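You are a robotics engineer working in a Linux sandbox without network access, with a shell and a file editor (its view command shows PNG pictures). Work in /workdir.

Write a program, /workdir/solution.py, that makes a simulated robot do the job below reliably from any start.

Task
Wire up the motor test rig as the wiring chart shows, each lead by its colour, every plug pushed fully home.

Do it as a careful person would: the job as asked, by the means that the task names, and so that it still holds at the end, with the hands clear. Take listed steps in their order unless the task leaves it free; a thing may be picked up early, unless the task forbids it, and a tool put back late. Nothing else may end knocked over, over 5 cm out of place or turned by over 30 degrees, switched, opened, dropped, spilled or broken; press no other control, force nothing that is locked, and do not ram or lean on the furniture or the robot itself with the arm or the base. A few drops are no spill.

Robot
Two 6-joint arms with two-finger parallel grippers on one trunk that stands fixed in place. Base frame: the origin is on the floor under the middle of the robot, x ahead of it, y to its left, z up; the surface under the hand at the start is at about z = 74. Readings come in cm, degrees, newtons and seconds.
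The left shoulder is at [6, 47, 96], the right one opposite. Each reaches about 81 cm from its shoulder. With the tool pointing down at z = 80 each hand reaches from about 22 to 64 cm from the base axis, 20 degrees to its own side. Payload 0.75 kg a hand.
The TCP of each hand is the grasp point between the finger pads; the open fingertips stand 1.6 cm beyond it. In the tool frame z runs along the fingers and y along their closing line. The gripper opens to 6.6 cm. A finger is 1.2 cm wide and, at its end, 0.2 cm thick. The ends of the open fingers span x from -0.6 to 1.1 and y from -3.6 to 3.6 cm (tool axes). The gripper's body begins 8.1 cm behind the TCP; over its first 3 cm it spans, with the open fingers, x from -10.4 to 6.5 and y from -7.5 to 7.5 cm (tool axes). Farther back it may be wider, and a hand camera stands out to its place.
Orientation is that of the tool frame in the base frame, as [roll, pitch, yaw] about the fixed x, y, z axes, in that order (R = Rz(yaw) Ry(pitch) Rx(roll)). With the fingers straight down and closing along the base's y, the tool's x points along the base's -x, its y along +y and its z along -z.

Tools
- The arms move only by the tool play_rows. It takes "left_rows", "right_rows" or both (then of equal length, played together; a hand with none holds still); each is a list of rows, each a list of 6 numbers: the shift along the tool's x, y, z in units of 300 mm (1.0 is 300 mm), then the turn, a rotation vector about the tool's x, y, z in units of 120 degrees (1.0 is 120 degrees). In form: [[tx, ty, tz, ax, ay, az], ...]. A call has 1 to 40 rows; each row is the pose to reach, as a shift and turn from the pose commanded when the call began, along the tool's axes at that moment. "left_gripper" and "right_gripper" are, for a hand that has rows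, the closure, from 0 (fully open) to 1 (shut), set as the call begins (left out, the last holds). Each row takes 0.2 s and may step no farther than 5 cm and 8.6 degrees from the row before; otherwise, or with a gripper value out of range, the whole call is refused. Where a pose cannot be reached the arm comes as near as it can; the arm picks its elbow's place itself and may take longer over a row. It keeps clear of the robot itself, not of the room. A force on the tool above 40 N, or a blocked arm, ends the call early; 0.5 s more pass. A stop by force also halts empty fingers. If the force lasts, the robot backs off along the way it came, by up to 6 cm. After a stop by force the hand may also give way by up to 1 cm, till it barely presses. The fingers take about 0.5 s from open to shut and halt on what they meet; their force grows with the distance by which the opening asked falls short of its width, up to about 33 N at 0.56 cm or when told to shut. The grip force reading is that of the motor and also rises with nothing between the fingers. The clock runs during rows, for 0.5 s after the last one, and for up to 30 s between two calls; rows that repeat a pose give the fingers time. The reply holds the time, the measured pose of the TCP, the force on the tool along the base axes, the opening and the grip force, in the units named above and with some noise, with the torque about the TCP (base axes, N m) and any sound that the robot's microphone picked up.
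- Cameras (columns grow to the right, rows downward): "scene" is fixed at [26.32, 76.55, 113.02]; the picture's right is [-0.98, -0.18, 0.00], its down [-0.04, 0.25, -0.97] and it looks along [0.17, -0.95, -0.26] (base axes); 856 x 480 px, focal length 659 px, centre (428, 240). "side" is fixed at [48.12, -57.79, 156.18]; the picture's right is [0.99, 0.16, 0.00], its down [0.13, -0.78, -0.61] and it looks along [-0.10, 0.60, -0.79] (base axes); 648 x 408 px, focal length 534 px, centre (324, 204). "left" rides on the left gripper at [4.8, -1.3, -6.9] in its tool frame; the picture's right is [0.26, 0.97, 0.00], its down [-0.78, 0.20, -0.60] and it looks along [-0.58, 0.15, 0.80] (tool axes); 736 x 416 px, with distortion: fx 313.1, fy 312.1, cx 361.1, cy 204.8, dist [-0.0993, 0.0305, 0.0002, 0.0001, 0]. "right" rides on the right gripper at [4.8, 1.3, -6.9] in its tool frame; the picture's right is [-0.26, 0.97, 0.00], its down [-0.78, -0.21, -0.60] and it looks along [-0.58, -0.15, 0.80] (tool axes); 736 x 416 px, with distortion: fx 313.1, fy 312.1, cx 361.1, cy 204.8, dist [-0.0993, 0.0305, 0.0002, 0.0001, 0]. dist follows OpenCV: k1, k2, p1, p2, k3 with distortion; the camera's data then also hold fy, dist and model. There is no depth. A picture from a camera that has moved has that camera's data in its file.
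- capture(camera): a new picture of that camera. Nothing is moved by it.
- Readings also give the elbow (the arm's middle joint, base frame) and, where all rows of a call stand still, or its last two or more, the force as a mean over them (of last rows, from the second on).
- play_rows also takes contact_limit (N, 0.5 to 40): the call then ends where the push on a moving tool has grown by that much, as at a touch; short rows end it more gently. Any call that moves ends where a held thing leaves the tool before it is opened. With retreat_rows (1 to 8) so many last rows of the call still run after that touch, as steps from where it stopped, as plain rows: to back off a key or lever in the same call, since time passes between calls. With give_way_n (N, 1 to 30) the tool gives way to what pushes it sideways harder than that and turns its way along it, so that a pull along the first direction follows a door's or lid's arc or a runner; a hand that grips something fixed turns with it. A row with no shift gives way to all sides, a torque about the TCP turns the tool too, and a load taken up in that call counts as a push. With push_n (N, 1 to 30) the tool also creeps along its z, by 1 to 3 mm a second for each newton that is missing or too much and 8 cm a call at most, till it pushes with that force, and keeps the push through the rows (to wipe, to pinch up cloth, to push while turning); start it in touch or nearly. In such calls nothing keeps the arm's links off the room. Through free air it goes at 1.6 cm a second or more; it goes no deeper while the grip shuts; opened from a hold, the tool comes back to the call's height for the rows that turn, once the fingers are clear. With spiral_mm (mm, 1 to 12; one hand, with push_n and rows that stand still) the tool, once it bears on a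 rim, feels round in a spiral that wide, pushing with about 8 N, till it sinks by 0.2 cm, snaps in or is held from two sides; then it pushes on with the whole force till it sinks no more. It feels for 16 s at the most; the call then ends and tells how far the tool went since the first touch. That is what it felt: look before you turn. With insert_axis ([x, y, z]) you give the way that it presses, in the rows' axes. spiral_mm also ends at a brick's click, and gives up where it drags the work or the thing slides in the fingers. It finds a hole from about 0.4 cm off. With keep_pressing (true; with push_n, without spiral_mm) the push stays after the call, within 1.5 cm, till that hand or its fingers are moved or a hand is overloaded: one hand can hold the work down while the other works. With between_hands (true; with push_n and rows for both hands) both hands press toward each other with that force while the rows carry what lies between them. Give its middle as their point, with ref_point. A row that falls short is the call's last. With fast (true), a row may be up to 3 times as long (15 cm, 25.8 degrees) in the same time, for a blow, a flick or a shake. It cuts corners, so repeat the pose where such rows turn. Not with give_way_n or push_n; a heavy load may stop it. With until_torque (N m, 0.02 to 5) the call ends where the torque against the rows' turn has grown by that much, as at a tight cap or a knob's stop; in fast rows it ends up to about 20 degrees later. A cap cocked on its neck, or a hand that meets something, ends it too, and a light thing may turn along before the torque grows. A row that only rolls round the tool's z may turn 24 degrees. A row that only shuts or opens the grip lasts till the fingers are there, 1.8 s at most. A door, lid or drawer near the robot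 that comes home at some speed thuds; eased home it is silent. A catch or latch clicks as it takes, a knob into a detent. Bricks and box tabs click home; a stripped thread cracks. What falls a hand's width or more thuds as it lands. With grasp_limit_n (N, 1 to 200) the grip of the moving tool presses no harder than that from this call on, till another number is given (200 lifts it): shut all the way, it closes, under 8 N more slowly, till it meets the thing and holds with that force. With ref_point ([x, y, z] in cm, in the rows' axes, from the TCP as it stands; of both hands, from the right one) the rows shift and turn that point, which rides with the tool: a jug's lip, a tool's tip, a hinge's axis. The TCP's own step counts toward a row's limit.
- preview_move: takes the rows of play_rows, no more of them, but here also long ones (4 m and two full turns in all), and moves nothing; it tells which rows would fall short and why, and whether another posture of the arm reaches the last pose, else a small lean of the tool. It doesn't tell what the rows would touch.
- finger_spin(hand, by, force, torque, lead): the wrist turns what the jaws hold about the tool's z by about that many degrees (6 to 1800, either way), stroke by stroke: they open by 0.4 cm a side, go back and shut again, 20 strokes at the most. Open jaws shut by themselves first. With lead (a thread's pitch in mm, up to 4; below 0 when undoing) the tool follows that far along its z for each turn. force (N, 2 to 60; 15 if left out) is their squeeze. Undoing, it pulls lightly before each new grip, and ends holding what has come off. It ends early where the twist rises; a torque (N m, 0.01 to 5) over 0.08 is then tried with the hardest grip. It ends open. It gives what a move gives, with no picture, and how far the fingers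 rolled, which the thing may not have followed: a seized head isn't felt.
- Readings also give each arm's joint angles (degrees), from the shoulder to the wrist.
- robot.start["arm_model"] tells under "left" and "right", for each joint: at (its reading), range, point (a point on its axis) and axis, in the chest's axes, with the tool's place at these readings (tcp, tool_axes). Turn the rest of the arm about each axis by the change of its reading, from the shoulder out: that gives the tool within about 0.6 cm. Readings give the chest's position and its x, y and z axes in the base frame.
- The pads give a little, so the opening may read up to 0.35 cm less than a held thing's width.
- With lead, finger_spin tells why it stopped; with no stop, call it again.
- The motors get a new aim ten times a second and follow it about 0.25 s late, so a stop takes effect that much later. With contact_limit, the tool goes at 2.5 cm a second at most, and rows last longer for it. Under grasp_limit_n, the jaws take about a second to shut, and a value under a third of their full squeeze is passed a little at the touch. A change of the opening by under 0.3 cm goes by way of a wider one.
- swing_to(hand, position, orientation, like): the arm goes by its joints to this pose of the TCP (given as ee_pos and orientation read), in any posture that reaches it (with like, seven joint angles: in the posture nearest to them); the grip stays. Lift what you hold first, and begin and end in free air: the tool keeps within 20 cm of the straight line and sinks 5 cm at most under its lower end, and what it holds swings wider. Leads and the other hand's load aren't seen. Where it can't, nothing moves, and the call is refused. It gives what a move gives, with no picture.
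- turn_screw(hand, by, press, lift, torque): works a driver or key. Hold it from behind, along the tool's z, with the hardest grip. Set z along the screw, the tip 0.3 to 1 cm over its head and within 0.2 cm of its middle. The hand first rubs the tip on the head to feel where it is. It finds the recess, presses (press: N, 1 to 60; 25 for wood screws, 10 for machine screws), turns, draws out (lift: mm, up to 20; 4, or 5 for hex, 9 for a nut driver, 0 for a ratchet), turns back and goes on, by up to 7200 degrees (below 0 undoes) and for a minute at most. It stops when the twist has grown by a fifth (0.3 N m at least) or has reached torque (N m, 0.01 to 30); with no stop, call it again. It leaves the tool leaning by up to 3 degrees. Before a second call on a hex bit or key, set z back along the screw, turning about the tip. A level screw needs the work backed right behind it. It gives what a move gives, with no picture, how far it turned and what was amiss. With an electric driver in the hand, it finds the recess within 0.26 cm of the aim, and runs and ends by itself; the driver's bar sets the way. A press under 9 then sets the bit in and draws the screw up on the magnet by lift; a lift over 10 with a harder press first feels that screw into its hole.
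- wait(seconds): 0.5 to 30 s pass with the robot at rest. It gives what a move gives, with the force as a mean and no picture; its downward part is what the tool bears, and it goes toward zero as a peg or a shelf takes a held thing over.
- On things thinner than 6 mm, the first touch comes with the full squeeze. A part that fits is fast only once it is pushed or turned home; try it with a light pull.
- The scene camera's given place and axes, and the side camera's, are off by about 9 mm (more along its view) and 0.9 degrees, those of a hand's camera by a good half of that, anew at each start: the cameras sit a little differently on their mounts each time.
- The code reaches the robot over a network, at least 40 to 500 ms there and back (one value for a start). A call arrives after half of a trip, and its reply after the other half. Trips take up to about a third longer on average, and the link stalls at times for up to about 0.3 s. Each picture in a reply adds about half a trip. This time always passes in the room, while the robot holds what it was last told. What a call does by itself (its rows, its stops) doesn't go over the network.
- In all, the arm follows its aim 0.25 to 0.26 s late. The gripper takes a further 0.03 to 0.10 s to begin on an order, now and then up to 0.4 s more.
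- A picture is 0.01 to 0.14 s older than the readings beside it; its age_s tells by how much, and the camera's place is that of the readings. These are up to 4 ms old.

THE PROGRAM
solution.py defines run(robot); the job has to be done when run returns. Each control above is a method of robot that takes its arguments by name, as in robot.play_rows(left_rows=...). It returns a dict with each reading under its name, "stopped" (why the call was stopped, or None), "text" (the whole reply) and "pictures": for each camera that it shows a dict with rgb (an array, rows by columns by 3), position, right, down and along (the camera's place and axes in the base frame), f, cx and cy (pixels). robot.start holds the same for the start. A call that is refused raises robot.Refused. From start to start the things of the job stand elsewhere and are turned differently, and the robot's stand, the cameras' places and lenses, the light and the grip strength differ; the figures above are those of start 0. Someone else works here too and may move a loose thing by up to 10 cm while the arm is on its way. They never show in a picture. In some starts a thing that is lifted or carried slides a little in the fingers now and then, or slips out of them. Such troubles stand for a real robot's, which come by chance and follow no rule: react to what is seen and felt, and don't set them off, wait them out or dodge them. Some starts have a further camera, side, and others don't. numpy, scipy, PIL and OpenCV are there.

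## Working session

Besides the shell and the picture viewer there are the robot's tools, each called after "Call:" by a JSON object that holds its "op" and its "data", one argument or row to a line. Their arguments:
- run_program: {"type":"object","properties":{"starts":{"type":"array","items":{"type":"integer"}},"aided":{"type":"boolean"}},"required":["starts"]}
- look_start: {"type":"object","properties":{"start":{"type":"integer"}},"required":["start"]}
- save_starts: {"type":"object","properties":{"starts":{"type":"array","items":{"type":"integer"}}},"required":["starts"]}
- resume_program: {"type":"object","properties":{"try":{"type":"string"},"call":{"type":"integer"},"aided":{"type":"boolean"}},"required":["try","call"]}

Start 0 reads:
clock: 0.0
left_ee_pos: [28.25, 6.78, 104.45]
left_orientation: [179.3, -0.3, 180.0]
left_wrist_force: [-0.5, 1.0, -0.4]
left_torque: [0.01, 0.02, -0.02]
left_grip_width: 6.6
left_gripper_force: 0.0
left_joint angles: [61.1, 21.1, 0.0, 64.0, 0.0, 95.7, 61.0]
left_elbow: [13.9, 32.73, 121.68]
right_ee_pos: [36.99, -27.79, 107.12]
right_orientation: [-179.7, -0.5, -179.9]
right_wrist_force: [0.4, 0.2, -0.2]
right_torque: [-0.02, 0.0, 0.0]
right_grip_width: 6.61
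right_gripper_force: 0.1
right_joint angles: [31.7, 1.5, 0.0, 86.1, 0.1, 93.0, 31.6]
right_elbow: [11.61, -43.24, 126.01]
chest position: [0.01, -0.01, 96.01]
chest axes: [[1.0, 0.0, 0.0], [0.0, 1.0, 0.0], [0.0, 0.0, 1.0]]
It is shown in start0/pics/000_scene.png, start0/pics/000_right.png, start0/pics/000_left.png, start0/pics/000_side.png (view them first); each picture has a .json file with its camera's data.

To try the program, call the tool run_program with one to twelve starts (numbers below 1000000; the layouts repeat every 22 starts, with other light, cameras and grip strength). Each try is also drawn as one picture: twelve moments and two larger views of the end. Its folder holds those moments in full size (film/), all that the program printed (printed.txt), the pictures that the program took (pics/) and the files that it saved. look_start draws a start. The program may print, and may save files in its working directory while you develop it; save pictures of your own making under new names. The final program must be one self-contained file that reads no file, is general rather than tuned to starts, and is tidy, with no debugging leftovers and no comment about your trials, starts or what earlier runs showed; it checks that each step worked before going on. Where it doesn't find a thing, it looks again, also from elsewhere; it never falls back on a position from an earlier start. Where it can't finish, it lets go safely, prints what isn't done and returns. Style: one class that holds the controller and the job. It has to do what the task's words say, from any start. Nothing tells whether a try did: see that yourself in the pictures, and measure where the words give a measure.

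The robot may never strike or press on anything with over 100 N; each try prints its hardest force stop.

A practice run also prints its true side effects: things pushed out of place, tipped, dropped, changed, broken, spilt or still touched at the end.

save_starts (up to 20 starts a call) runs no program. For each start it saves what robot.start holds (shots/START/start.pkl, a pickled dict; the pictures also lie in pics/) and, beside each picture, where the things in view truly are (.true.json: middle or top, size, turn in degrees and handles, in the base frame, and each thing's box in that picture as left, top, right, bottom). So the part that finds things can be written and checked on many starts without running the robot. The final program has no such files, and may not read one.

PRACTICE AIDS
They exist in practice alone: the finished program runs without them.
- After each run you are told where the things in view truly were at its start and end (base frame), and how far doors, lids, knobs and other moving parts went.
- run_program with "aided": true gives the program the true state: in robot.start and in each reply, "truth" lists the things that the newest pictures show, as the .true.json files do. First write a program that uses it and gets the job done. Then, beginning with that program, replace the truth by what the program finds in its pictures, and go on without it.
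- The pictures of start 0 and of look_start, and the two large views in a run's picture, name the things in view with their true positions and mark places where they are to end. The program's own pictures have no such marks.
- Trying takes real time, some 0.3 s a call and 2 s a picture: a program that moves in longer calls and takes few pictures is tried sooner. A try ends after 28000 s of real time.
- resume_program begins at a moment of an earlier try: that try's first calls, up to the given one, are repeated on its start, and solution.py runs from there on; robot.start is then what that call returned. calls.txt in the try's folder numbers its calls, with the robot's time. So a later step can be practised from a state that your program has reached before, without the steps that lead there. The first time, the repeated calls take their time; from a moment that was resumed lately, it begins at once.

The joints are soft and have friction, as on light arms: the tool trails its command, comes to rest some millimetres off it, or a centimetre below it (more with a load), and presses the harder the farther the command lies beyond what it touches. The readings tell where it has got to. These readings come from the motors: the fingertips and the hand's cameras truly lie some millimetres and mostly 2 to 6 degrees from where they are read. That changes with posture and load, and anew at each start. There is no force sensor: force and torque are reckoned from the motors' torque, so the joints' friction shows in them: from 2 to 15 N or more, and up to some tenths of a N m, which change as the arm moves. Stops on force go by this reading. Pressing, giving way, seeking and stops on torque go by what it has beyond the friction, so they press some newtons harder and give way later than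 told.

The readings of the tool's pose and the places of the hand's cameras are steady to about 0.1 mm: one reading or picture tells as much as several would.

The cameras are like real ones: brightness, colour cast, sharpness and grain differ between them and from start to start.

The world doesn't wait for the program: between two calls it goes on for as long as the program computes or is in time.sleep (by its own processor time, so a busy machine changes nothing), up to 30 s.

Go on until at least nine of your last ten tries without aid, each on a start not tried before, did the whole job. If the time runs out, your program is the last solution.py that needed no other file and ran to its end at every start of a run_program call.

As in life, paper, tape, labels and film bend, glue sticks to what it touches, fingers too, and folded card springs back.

```bash
cd /workdir; ls -laR . | head -50; cat start0/pics/*.json; nproc; free -g; python3 -c "import cv2, scipy, numpy; print(cv2.__version__, scipy.__version__, numpy.__version__)"
```

```text
.:
total 16
drwxr-xr-x  4 agent agent 4096 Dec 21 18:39 .
drwxr-xr-x 22 root  root  4096 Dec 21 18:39 ..
drwxr-xr-x  2 agent agent 4096 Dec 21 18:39 pics
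drwxr-xr-x  3 agent agent 4096 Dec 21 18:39 start0

./pics:
total 8
drwxr-xr-x 2 agent agent 4096 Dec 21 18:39 .
drwxr-xr-x 4 agent agent 4096 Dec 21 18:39 ..

./start0:
total 12
drwxr-xr-x 3 agent agent 4096 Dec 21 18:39 .
drwxr-xr-x 4 agent agent 4096 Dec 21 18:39 ..
drwxr-xr-x 2 agent agent 4096 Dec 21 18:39 pics

./start0/pics:
total 1728
drwxr-xr-x 2 agent agent   4096 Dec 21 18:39 .
drwxr-xr-x 3 agent agent   4096 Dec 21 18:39 ..
-rw-r--r-- 1 agent agent    271 Jan  1  1970 000_left.json
-rw-r--r-- 1 agent agent 439324 Jan  1  1970 000_left.png
-rw-r--r-- 1 agent agent    273 Jan  1  1970 000_right.json
-rw-r--r-- 1 agent agent 369351 Jan  1  1970 000_right.png
-rw-r--r-- 1 agent agent    196 Jan  1  1970 000_scene.json
-rw-r--r-- 1 agent agent 505476 Jan  1  1970 000_scene.png
-rw-r--r-- 1 agent agent    196 Jan  1  1970 000_side.json
-rw-r--r-- 1 agent agent 418843 Jan  1  1970 000_side.png
{"position": [23.53, 5.44, 111.43], "right": [-0.256, 0.9666, 0.0146], "down": [0.7792, 0.1973, 0.595], "along": [0.5722, 0.1637, -0.8036], "f": 313.1, "cx": 361.1, "cy": 204.8, "fy": 312.1, "dist": [-0.0993, 0.0305, 0.0002, 0.0001, 0], "model": "radial", "age_s": 0.049}{"position": [32.34, -26.54, 114.14], "right": [0.254, 0.9671, -0.006], "down": [0.7817, -0.2017, 0.59], "along": [0.5694, -0.1546, -0.8073], "f": 313.1, "cx": 361.1, "cy": 204.8, "fy": 312.1, "dist": [-0.0993, 0.0305, 0.0002, 0.0001, 0], "model": "radial", "age_s": 0.048}{"position": [26.32, 76.55, 113.02], "right": [-0.9845, -0.1752, 0.0], "down": [-0.045, 0.2527, -0.9665], "along": [0.1694, -0.9515, -0.2567], "f": 659.4, "cx": 428.0, "cy": 240.0, "age_s": 0.079}{"position": [48.12, -57.79, 156.18], "right": [0.9866, 0.1632, 0.0], "down": [0.1292, -0.7811, -0.6109], "along": [-0.0997, 0.6027, -0.7917], "f": 533.7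, "cx": 324.0, "cy": 204.0, "age_s": 0.062}2
               total        used        free      shared  buff/cache   available
Mem:               3           0           3           0           0           3
Swap:              0           0           0
4.12.0 1.16.1 2.3.5
```

View /workdir/start0/pics/000_scene.png

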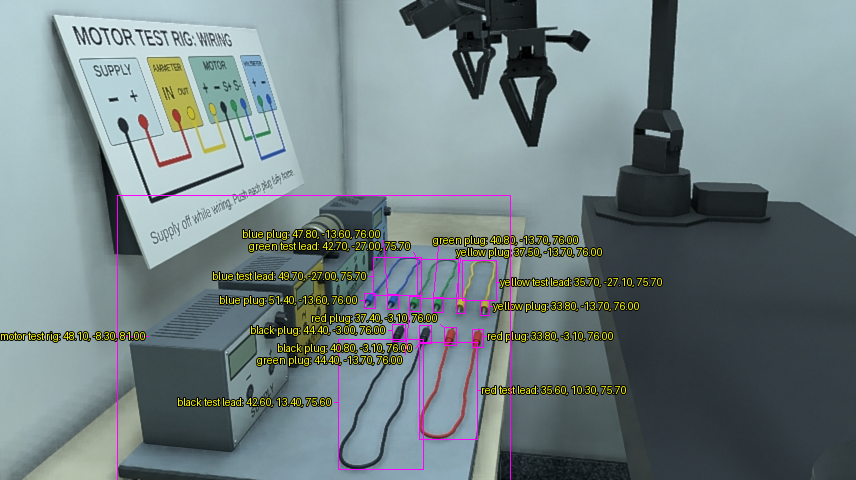

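View /workdir/start0/pics/000_right.png

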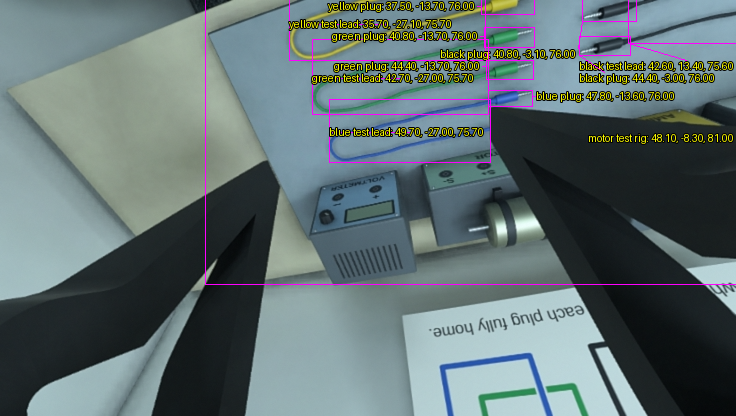

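View /workdir/start0/pics/000_left.png

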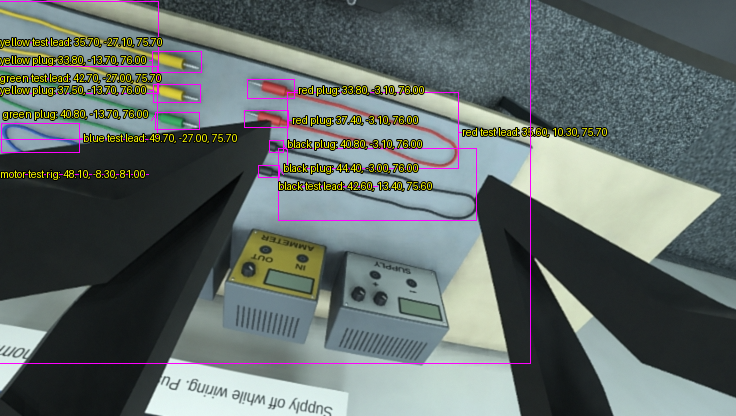

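View /workdir/start0/pics/000_side.png

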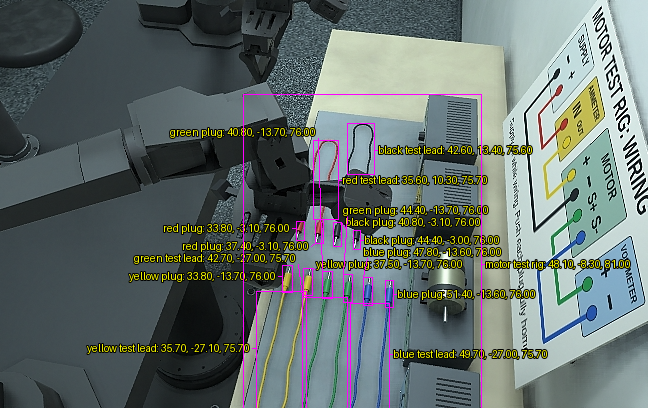

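Call:
{"op": "save_starts", "data": {
  "starts": [0,1,2,3,4,5,6,7,8,9,10,11,12,13,14,15,16,17,18,19]
}}

```text
shots/0: start.pkl, pics/000_scene.true.json, pics/000_right.true.json, pics/000_left.true.json, pics/000_side.true.json
shots/1: start.pkl, pics/000_scene.true.json, pics/000_right.true.json, pics/000_left.true.json, pics/000_side.true.json
shots/2: start.pkl, pics/000_scene.true.json, pics/000_right.true.json, pics/000_left.true.json, pics/000_side.true.json
shots/3: start.pkl, pics/000_scene.true.json, pics/000_right.true.json, pics/000_left.true.json, pics/000_side.true.json
shots/4: start.pkl, pics/000_scene.true.json, pics/000_right.true.json, pics/000_left.true.json, pics/000_side.true.json
shots/5: start.pkl, pics/000_scene.true.json, pics/000_right.true.json, pics/000_left.true.json, pics/000_side.true.json
shots/6: start.pkl, pics/000_scene.true.json, pics/000_right.true.json, pics/000_left.true.json, pics/000_side.true.json
shots/7: start.pkl, pics/000_scene.true.json, pics/000_right.true.json, pics/000_left.true.json, pics/000_side.true.json
shots/8: start.pkl, pics/000_scene.true.json, pics/000_right.true.json, pics/000_left.true.json, pics/000_side.true.json
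shots/9: start.pkl, pics/000_scene.true.json, pics/000_right.true.json, pics/000_left.true.json, pics/000_side.true.json
shots/10: start.pkl, pics/000_scene.true.json, pics/000_right.true.json, pics/000_left.true.json, pics/000_side.true.json
shots/11: start.pkl, pics/000_scene.true.json, pics/000_right.true.json, pics/000_left.true.json, pics/000_side.true.json
shots/12: start.pkl, pics/000_scene.true.json, pics/000_right.true.json, pics/000_left.true.json, pics/000_side.true.json
shots/13: start.pkl, pics/000_scene.true.json, pics/000_right.true.json, pics/000_left.true.json, pics/000_side.true.json
shots/14: start.pkl, pics/000_scene.true.json, pics/000_right.true.json, pics/000_left.true.json, pics/000_side.true.json
shots/15: start.pkl, pics/000_scene.true.json, pics/000_right.true.json, pics/000_left.true.json, pics/000_side.true.json
shots/16: start.pkl, pics/000_scene.true.json, pics/000_right.true.json, pics/000_left.true.json, pics/000_side.true.json
shots/17: start.pkl, pics/000_scene.true.json, pics/000_right.true.json, pics/000_left.true.json, pics/000_side.true.json
shots/18: start.pkl, pics/000_scene.true.json, pics/000_right.true.json, pics/000_left.true.json, pics/000_side.true.json
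shots/19: start.pkl, pics/000_scene.true.json, pics/000_right.true.json, pics/000_left.true.json, pics/000_side.true.json
```

Call:
{"op": "save_starts", "data": {
  "starts": [20,21,22,23,24,25]
}}

```text
shots/20: start.pkl, pics/000_scene.true.json, pics/000_right.true.json, pics/000_left.true.json, pics/000_side.true.json
shots/21: start.pkl, pics/000_scene.true.json, pics/000_right.true.json, pics/000_left.true.json, pics/000_side.true.json
shots/22: start.pkl, pics/000_scene.true.json, pics/000_right.true.json, pics/000_left.true.json, pics/000_side.true.json
shots/23: start.pkl, pics/000_scene.true.json, pics/000_right.true.json, pics/000_left.true.json, pics/000_side.true.json
shots/24: start.pkl, pics/000_scene.true.json, pics/000_right.true.json, pics/000_left.true.json, pics/000_side.true.json
shots/25: start.pkl, pics/000_scene.true.json, pics/000_right.true.json, pics/000_left.true.json, pics/000_side.true.json
```

```bash
cd /workdir; ls -R shots/0; cat shots/0/pics/000_scene.true.json; echo; python3 -c "
import pickle, numpy as np
s=pickle.load(open('shots/0/start.pkl','rb'))
for k,v in s.items():
    if k=='pictures':
        for c,p in v.items(): print(c,{a:(b.shape if a=='rgb' else b) for a,b in p.items()})
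    else: print(k,':',v)
"
```

```text
shots/0:
pics
start.pkl

shots/0/pics:
000_left.json
000_left.png
000_left.true.json
000_right.json
000_right.png
000_right.true.json
000_scene.json
000_scene.png
000_scene.true.json
000_side.json
000_side.png
000_side.true.json
{"time_s": 0.0, "things": [{"name": "red test lead", "centre": [35.6, 10.3, 75.7], "corners": [[34.7, 20.1, 75.6], [33.8, -0.5, 76.0], [37.4, -0.5, 76.0], [36.9, 20.0, 75.6]], "top_z": 76.0, "box": [419, 342, 477, 439]}, {"name": "red plug", "centre": [33.8, -3.1, 76.0], "size": [1.2, 1.2, 5.2], "yaw": 180.0, "tilt": 90, "foot_top_z": [75.4, 76.6], "box": [472, 329, 483, 347]}, {"name": "red plug", "centre": [37.4, -3.1, 76.0], "size": [1.2, 1.2, 5.2], "yaw": 1.0, "tilt": 90, "foot_top_z": [75.4, 76.6], "box": [444, 327, 456, 345]}, {"name": "yellow test lead", "centre": [35.7, -27.1, 75.7], "corners": [[33.8, -16.3, 76.0], [34.5, -36.6, 75.6], [37.0, -36.7, 75.6], [37.5, -16.3, 76.0]], "top_z": 76.0, "box": [462, 260, 496, 300]}, {"name": "yellow plug", "centre": [33.8, -13.7, 76.0], "size": [1.2, 1.2, 5.2], "yaw": 0.0, "tilt": 90, "foot_top_z": [75.4, 76.6], "box": [480, 300, 489, 315]}, {"name": "yellow plug", "centre": [37.5, -13.7, 76.0], "size": [1.2, 1.2, 5.2], "yaw": 180.0, "tilt": 90, "foot_top_z": [75.4, 76.6], "box": [456, 298, 465, 313]}, {"name": "black test lead", "centre": [42.6, 13.4, 75.6], "corners": [[41.0, 26.0, 75.6], [40.8, -0.5, 76.0], [44.4, -0.4, 76.0], [43.5, 26.0, 75.6]], "top_z": 76.0, "box": [338, 339, 423, 469]}, {"name": "black plug", "centre": [40.8, -3.1, 76.0], "size": [1.2, 1.2, 5.2], "yaw": 0.0, "tilt": 90, "foot_top_z": [75.4, 76.6], "box": [419, 325, 431, 343]}, {"name": "black plug", "centre": [44.4, -3.0, 76.0], "size": [1.2, 1.2, 5.2], "yaw": 0.0, "tilt": 90, "foot_top_z":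 [75.4, 76.6], "box": [392, 324, 405, 341]}, {"name": "green test lead", "centre": [42.7, -27.0, 75.7], "corners": [[40.8, -16.3, 76.0], [41.3, -36.2, 75.6], [43.7, -36.4, 75.6], [44.5, -16.3, 76.0]], "top_z": 76.0, "box": [417, 259, 458, 298]}, {"name": "green plug", "centre": [40.8, -13.7, 76.0], "size": [1.2, 1.2, 5.2], "yaw": 177.0, "tilt": 90, "foot_top_z": [75.4, 76.6], "box": [433, 297, 443, 312]}, {"name": "green plug", "centre": [44.4, -13.7, 76.0], "size": [1.2, 1.2, 5.2], "yaw": 180.0, "tilt": 90, "foot_top_z": [75.4, 76.6], "box": [409, 296, 420, 311]}, {"name": "blue test lead", "centre": [49.7, -27.0, 75.7], "corners": [[47.9, -16.2, 76.0], [48.0, -36.4, 75.6], [50.9, -36.5, 75.6], [51.5, -16.2, 76.0]], "top_z": 76.0, "box": [373, 257, 421, 295]}, {"name": "blue plug", "centre": [47.8, -13.6, 76.0], "size": [1.2, 1.2, 5.2], "yaw": 180.0, "tilt": 90, "foot_top_z": [75.4, 76.6], "box": [387, 294, 398, 309]}, {"name": "blue plug", "centre": [51.4, -13.6, 76.0], "size": [1.2, 1.2, 5.2], "yaw": 179.0, "tilt": 90, "foot_top_z": [75.4, 76.6], "box": [364, 293, 375, 308]}, {"name": "motor test rig", "centre": [48.1, -8.3, 81.0], "size": [76.0, 33.0, 14.0], "yaw": -90.0, "tilt": 0, "foot_top_z": [74.0, 88.0], "box": [117, 195, 510, 480]}]}
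stopped : None
text : clock: 0.0
left_ee_pos: [28.25, 6.78, 104.45]
left_orientation: [179.3, -0.3, 180.0]
left_wrist_force: [-0.5, 1.0, -0.4]
left_torque: [0.01, 0.02, -0.02]
left_grip_width: 6.6
left_gripper_force: 0.0
left_joint angles: [61.1, 21.1, 0.0, 64.0, 0.0, 95.7, 61.0]
left_elbow: [13.9, 32.73, 121.68]
right_ee_pos: [36.99, -27.79, 107.12]
right_orientation: [-179.7, -0.5, -179.9]
right_wrist_force: [0.4, 0.2, -0.2]
right_torque: [-0.02, 0.0, 0.0]
right_grip_width: 6.61
right_gripper_force: 0.1
right_joint angles: [31.7, 1.5, 0.0, 86.1, 0.1, 93.0, 31.6]
right_elbow: [11.61, -43.24, 126.01]
chest position: [0.01, -0.01, 96.01]
chest axes: [[1.0, 0.0, 0.0], [0.0, 1.0, 0.0], [0.0, 0.0, 1.0]]
clock : 0.0
left_ee_pos : [28.25, 6.78, 104.45]
left_orientation : [179.3, -0.3, 180.0]
left_wrist_force : [-0.5, 1.0, -0.4]
left_torque : [0.01, 0.02, -0.02]
left_grip_width : 6.6
left_gripper_force : 0.0
left_joint angles : [61.1, 21.1, 0.0, 64.0, 0.0, 95.7, 61.0]
left_elbow : [13.9, 32.73, 121.68]
right_ee_pos : [36.99, -27.79, 107.12]
right_orientation : [-179.7, -0.5, -179.9]
right_wrist_force : [0.4, 0.2, -0.2]
right_torque : [-0.02, 0.0, 0.0]
right_grip_width : 6.61
right_gripper_force : 0.1
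right_joint angles : [31.7, 1.5, 0.0, 86.1, 0.1, 93.0, 31.6]
right_elbow : [11.61, -43.24, 126.01]
chest position : [0.01, -0.01, 96.01]
chest axes : [[1.0, 0.0, 0.0], [0.0, 1.0, 0.0], [0.0, 0.0, 1.0]]
scene {'position': array([ 26.32,  76.55, 113.02]), 'right': array([-0.9845, -0.1752,  0.    ]), 'down': array([-0.045 ,  0.2527, -0.9665]), 'along': array([ 0.1694, -0.9515, -0.2567]), 'f': 659.4, 'cx': 428.0, 'cy': 240.0, 'age_s': 0.079, 'rgb': (480, 856, 3)}
right {'position': array([ 32.34, -26.54, 114.14]), 'right': array([ 0.254 ,  0.9671, -0.006 ]), 'down': array([ 0.7817, -0.2017,  0.59  ]), 'along': array([ 0.5694, -0.1546, -0.8073]), 'f': 313.1, 'cx': 361.1, 'cy': 204.8, 'fy': 312.1, 'dist': array([-0.0993,  0.0305,  0.0002,  0.0001,  0.    ]), 'model': 'radial', 'age_s': 0.048, 'rgb': (416, 736, 3)}
left {'position': array([ 23.53,   5.44, 111.43]), 'right': array([-0.256 ,  0.9666,  0.0146]), 'down': array([0.7792, 0.1973, 0.595 ]), 'along': array([ 0.5722,  0.1637, -0.8036]), 'f': 313.1, 'cx': 361.1, 'cy': 204.8, 'fy': 312.1, 'dist': array([-0.0993,  0.0305,  0.0002,  0.0001,  0.    ]), 'model': 'radial', 'age_s': 0.049, 'rgb': (416, 736, 3)}
side {'position': array([ 48.12, -57.79, 156.18]), 'right': array([0.9866, 0.1632, 0.    ]), 'down': array([ 0.1292, -0.7811, -0.6109]), 'along': array([-0.0997,  0.6027, -0.7917]), 'f': 533.7, 'cx': 324.0, 'cy': 204.0, 'age_s': 0.062, 'rgb': (408, 648, 3)}
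arm_model : {'left': {'at': [61.1, 21.12, 0.0, 63.96, -0.05, 95.73, 61.02], 'range': [[-175.0, 175.0], [-104.0, 70.0], [0.0, 0.0], [2.0, 178.0], [-175.0, 175.0], [-105.0, 126.0], [-175.0, 175.0]], 'point': [[6.0, 47.0, -4.81], [6.0, 47.0, 0.0], [6.0, 47.0, 0.0], [13.91, 32.67, 25.84], [23.54, 15.23, 27.56], [28.35, 6.51, 28.42], [28.29, 6.64, 17.94]], 'axis': [[0.0, 0.0, -1.0], [0.8755, 0.4832, 0.0], [0.0, 0.0, 0.0], [0.8755, 0.4832, 0.0], [-0.4814, 0.8723, -0.0859], [0.8755, 0.4833, 0.0009], [0.006, -0.0127, 0.9999]], 'slides': [False, False, False, False, False, False, False], 'tcp': [28.24, 6.76, 8.44], 'tool_axes': [[-1.0, 0.0006, 0.0052], [0.0006, 0.9999, 0.0127], [-0.0052, 0.0127, -0.9999]]}, 'right': {'at': [31.75, 1.45, 0.0, 86.13, 0.06, 93.05, 31.62], 'range': [[-175.0, 175.0], [-104.0, 70.0], [0.0, 0.0], [2.0, 178.0], [-175.0, 175.0], [-105.0, 126.0], [-175.0, 175.0]], 'point': [[6.0, -47.0, -4.8], [6.0, -47.0, 0.0], [6.0, -47.0, 0.0], [11.71, -43.47, 29.84], [28.7, -32.95, 30.68], [37.2, -27.7, 31.1], [37.09, -27.75, 20.63]], 'axis': [[0.0, 0.0, 1.0], [-0.5262, 0.8504, 0.0], [0.0, 0.0, 0.0], [-0.5262, 0.8504, 0.0], [0.8496, 0.5257, 0.0422], [-0.5262, 0.8503, 0.001], [-0.0099, -0.0049, -0.9999]], 'slides': [False, False, False, False, False, False, False], 'tcp': [37.01, -27.79, 11.13], 'tool_axes': [[-1.0, -0.0015, 0.0091], [-0.0015, 1.0, -0.0049], [-0.0091, -0.0049, -0.9999]]}}
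```

```bash
cd /workdir; mkdir -p dev v; cat > dev/sheet.py <<'E'
import pickle, numpy as np, cv2, json, sys
def load(i): return pickle.load(open(f'/workdir/shots/{i}/start.pkl','rb'))
if __name__=='__main__':
  for i in range(26):
    s=load(i)
    t=json.load(open(f'shots/{i}/pics/000_scene.true.json'))['things']
    rig=[x for x in t if 'rig' in x['name']]
    print(i, list(s['pictures']), s['pictures']['scene']['position'], s['pictures']['scene']['along'],s['pictures']['scene']['f'], rig[0]['centre'], rig[0]['size'], rig[0]['yaw'], s['left_ee_pos'], s['right_ee_pos'], s['chest position'], s['pictures']['left']['f'])
  for k in range(0,24,6):
    ims=[]
    for i in range(k,k+6):
        im=load(i)['pictures']['scene']['rgb'][:,:,::-1].copy()
        cv2.putText(im,str(i),(800,30),0,1,(0,0,255),2)
        ims.append(im)
    cv2.imwrite(f'v/scene{k}.jpg',np.vstack([np.hstack(ims[j:j+2]) for j in range(0,6,2)]))
E
python3 dev/sheet.py
```

```text
0 ['scene', 'right', 'left', 'side'] [ 26.32  76.55 113.02] [ 0.1694 -0.9515 -0.2567] 659.4 [48.1, -8.3, 81.0] [76.0, 33.0, 14.0] -90.0 [28.25, 6.78, 104.45] [36.99, -27.79, 107.12] [0.01, -0.01, 96.01] 313.1
1 ['scene', 'right', 'left', 'side'] [ 19.75  71.85 146.75] [ 0.224  -0.7526 -0.6192] 622.8 [47.9, 4.9, 81.0] [76.0, 33.0, 14.0] -93.0 [37.7, 24.27, 106.19] [32.67, -13.64, 102.65] [-0.02, -0.0, 95.99] 313.1
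2 ['scene', 'right', 'left', 'side'] [ -6.71 -44.84 152.86] [ 0.3957  0.5811 -0.7112] 544.8 [42.6, -7.2, 81.0] [76.0, 33.0, 14.0] -90.0 [34.34, 8.51, 102.95] [42.68, -29.82, 103.59] [-0.01, -0.02, 95.99] 313.1
3 ['scene', 'right', 'left', 'side'] [-10.24 -50.26 135.17] [ 0.5133  0.6798 -0.5238] 580.4 [46.2, -2.1, 81.0] [76.0, 33.0, 14.0] -87.0 [33.96, 9.98, 100.9] [37.57, -18.33, 98.83] [-0.0, -0.01, 96.01] 313.1
4 ['scene', 'right', 'left', 'side'] [-17.83  98.2  139.29] [ 0.4337 -0.819  -0.3757] 659.4 [46.7, -2.5, 81.0] [76.0, 33.0, 14.0] -86.0 [34.72, 6.92, 98.6] [39.84, -23.47, 102.25] [0.01, -0.0, 96.0] 313.1
5 ['scene', 'right', 'left', 'side'] [ -6.96  79.5  128.49] [ 0.4877 -0.7674 -0.4162] 659.4 [48.0, 11.7, 81.0] [76.0, 33.0, 14.0] -92.0 [31.51, 16.22, 106.71] [33.32, -12.03, 98.79] [0.02, 0.0, 95.99] 313.1
6 ['scene', 'right', 'left', 'side'] [ -0.81  71.28 135.36] [ 0.3917 -0.7656 -0.5103] 659.4 [40.4, 2.8, 81.0] [76.0, 33.0, 14.0] -91.0 [30.15, 18.67, 109.14] [33.77, -10.58, 101.53] [-0.02, -0.0, 96.0] 313.1
7 ['scene', 'right', 'left', 'side'] [ 11.83  71.03 123.07] [ 0.2768 -0.8893 -0.3641] 659.4 [46.7, -7.3, 81.0] [76.0, 33.0, 14.0] -88.0 [35.39, 0.75, 98.56] [31.24, -34.05, 102.95] [0.01, -0.01, 96.0] 313.1
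8 ['scene', 'right', 'left', 'side'] [ 19.66  74.42 120.04] [ 0.2037 -0.9169 -0.3432] 659.4 [46.9, -6.7, 81.0] [76.0, 33.0, 14.0] -85.0 [28.27, 6.72, 104.46] [34.52, -23.64, 108.28] [0.01, 0.02, 95.98] 313.1
9 ['scene', 'right', 'left', 'side'] [ 14.    42.34 159.45] [ 0.3295 -0.5933 -0.7344] 596.9 [50.6, -7.7, 81.0] [76.0, 33.0, 14.0] -90.0 [28.58, 5.14, 105.92] [39.48, -27.91, 103.48] [-0.01, -0.02, 96.0] 313.1
10 ['scene', 'right', 'left', 'side'] [-21.03  46.97 111.5 ] [ 0.6707 -0.7039 -0.2339] 659.4 [47.1, -14.4, 81.0] [76.0, 33.0, 14.0] -86.0 [28.74, 3.93, 106.39] [32.24, -30.9, 108.97] [-0.0, 0.0, 96.01] 313.1
11 ['scene', 'right', 'left', 'side'] [-25.28  45.91 115.2 ] [ 0.6655 -0.6939 -0.2748] 659.4 [42.0, -16.4, 81.0] [76.0, 33.0, 14.0] -87.0 [28.61, 4.81, 106.35] [35.44, -27.98, 110.18] [-0.01, -0.0, 96.02] 313.1
12 ['scene', 'right', 'left', 'side'] [ 12.79  51.17 162.97] [ 0.2688 -0.589  -0.7621] 573.3 [48.9, 4.7, 81.0] [76.0, 33.0, 14.0] -90.0 [33.57, 11.37, 105.03] [30.95, -17.21, 109.61] [-0.01, -0.0, 96.0] 313.1
13 ['scene', 'right', 'left', 'side'] [ 16.25  51.8  155.96] [ 0.2913 -0.6588 -0.6936] 592.6 [49.5, -4.8, 81.0] [76.0, 33.0, 14.0] -90.0 [34.89, 5.98, 101.44] [30.58, -17.88, 109.3] [-0.01, 0.01, 96.01] 313.1
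14 ['scene', 'right', 'left', 'side'] [ 15.26  95.82 122.56] [ 0.2254 -0.8991 -0.3754] 659.4 [46.9, 15.0, 81.0] [76.0, 33.0, 14.0] -85.0 [39.06, 29.76, 103.17] [28.09, -7.27, 105.3] [-0.01, 0.01, 96.0] 313.1
15 ['scene', 'right', 'left', 'side'] [ 11.18  78.56 106.55] [ 0.3118 -0.933  -0.1795] 659.4 [39.6, -5.0, 81.0] [76.0, 33.0, 14.0] -87.0 [33.79, 10.62, 98.82] [32.48, -14.08, 102.54] [0.01, 0.01, 96.0] 313.1
16 ['scene', 'right', 'left', 'side'] [ -5.09 -71.56 122.99] [ 0.5592  0.7408 -0.3722] 659.4 [51.1, -9.0, 81.0] [76.0, 33.0, 14.0] -88.0 [35.28, 2.88, 98.61] [36.63, -37.15, 111.44] [0.0, -0.02, 96.0] 313.1
17 ['scene', 'right', 'left', 'side'] [  5.05  69.1  142.19] [ 0.3617 -0.7545 -0.5477] 652.7 [47.6, 2.1, 81.0] [76.0, 33.0, 14.0] -92.0 [33.74, 10.54, 98.72] [31.44, -16.33, 110.29] [-0.0, 0.0, 96.0] 313.1
18 ['scene', 'right', 'left', 'side'] [-15.61 -54.45 138.16] [ 0.522   0.6651 -0.534 ] 648.3 [38.5, 1.7, 81.0] [76.0, 33.0, 14.0] -91.0 [34.84, 6.13, 98.58] [44.26, -35.8, 101.44] [-0.0, 0.0, 96.01] 313.1
19 ['scene', 'right', 'left', 'side'] [ 11.72  75.66 115.38] [ 0.3434 -0.8963 -0.2806] 659.4 [49.8, -3.9, 81.0] [76.0, 33.0, 14.0] -90.0 [28.9, 2.82, 105.72] [39.07, -34.06, 109.64] [0.01, 0.0, 95.99] 313.1
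20 ['scene', 'right', 'left', 'side'] [  0.28  74.46 138.85] [ 0.3854 -0.7649 -0.5161] 628.2 [43.5, 7.9, 81.0] [76.0, 33.0, 14.0] -90.0 [31.33, 16.58, 107.68] [32.82, -13.26, 98.84] [0.0, -0.01, 95.98] 313.1
21 ['scene', 'right', 'left', 'side'] [  8.84  67.17 138.66] [ 0.3682 -0.7672 -0.5253] 659.4 [48.2, -1.6, 81.0] [76.0, 33.0, 14.0] -91.0 [33.24, 12.19, 98.78] [30.83, -17.46, 110.3] [-0.0, -0.02, 95.99] 313.1
22 ['scene', 'right', 'left', 'side'] [  9.38  71.67 115.93] [ 0.4322 -0.8561 -0.2832] 659.4 [48.1, -8.3, 81.0] [76.0, 33.0, 14.0] -90.0 [35.12, 4.53, 98.6] [32.76, -25.94, 107.23] [-0.0, -0.01, 96.0] 313.1
23 ['scene', 'right', 'left', 'side'] [ 18.66  70.15 148.36] [ 0.2356 -0.7364 -0.6342] 622.8 [47.9, 4.9, 81.0] [76.0, 33.0, 14.0] -93.0 [37.18, 19.2, 98.84] [34.12, -9.39, 101.93] [-0.01, -0.0, 95.99] 313.1
24 ['scene', 'right', 'left', 'side'] [  6.19  70.24 123.87] [ 0.3211 -0.8697 -0.375 ] 659.4 [42.6, -7.2, 81.0] [76.0, 33.0, 14.0] -90.0 [33.51, 11.45, 102.24] [35.24, -22.53, 107.55] [-0.01, 0.01, 96.0] 313.1
25 ['scene', 'right', 'left', 'side'] [  3.61  65.57 136.24] [ 0.4406 -0.7444 -0.5017] 657.3 [46.2, -2.1, 81.0] [76.0, 33.0, 14.0] -87.0 [27.1, 10.4, 106.01] [33.25, -12.1, 98.84] [-0.01, -0.01, 96.01] 313.1
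```

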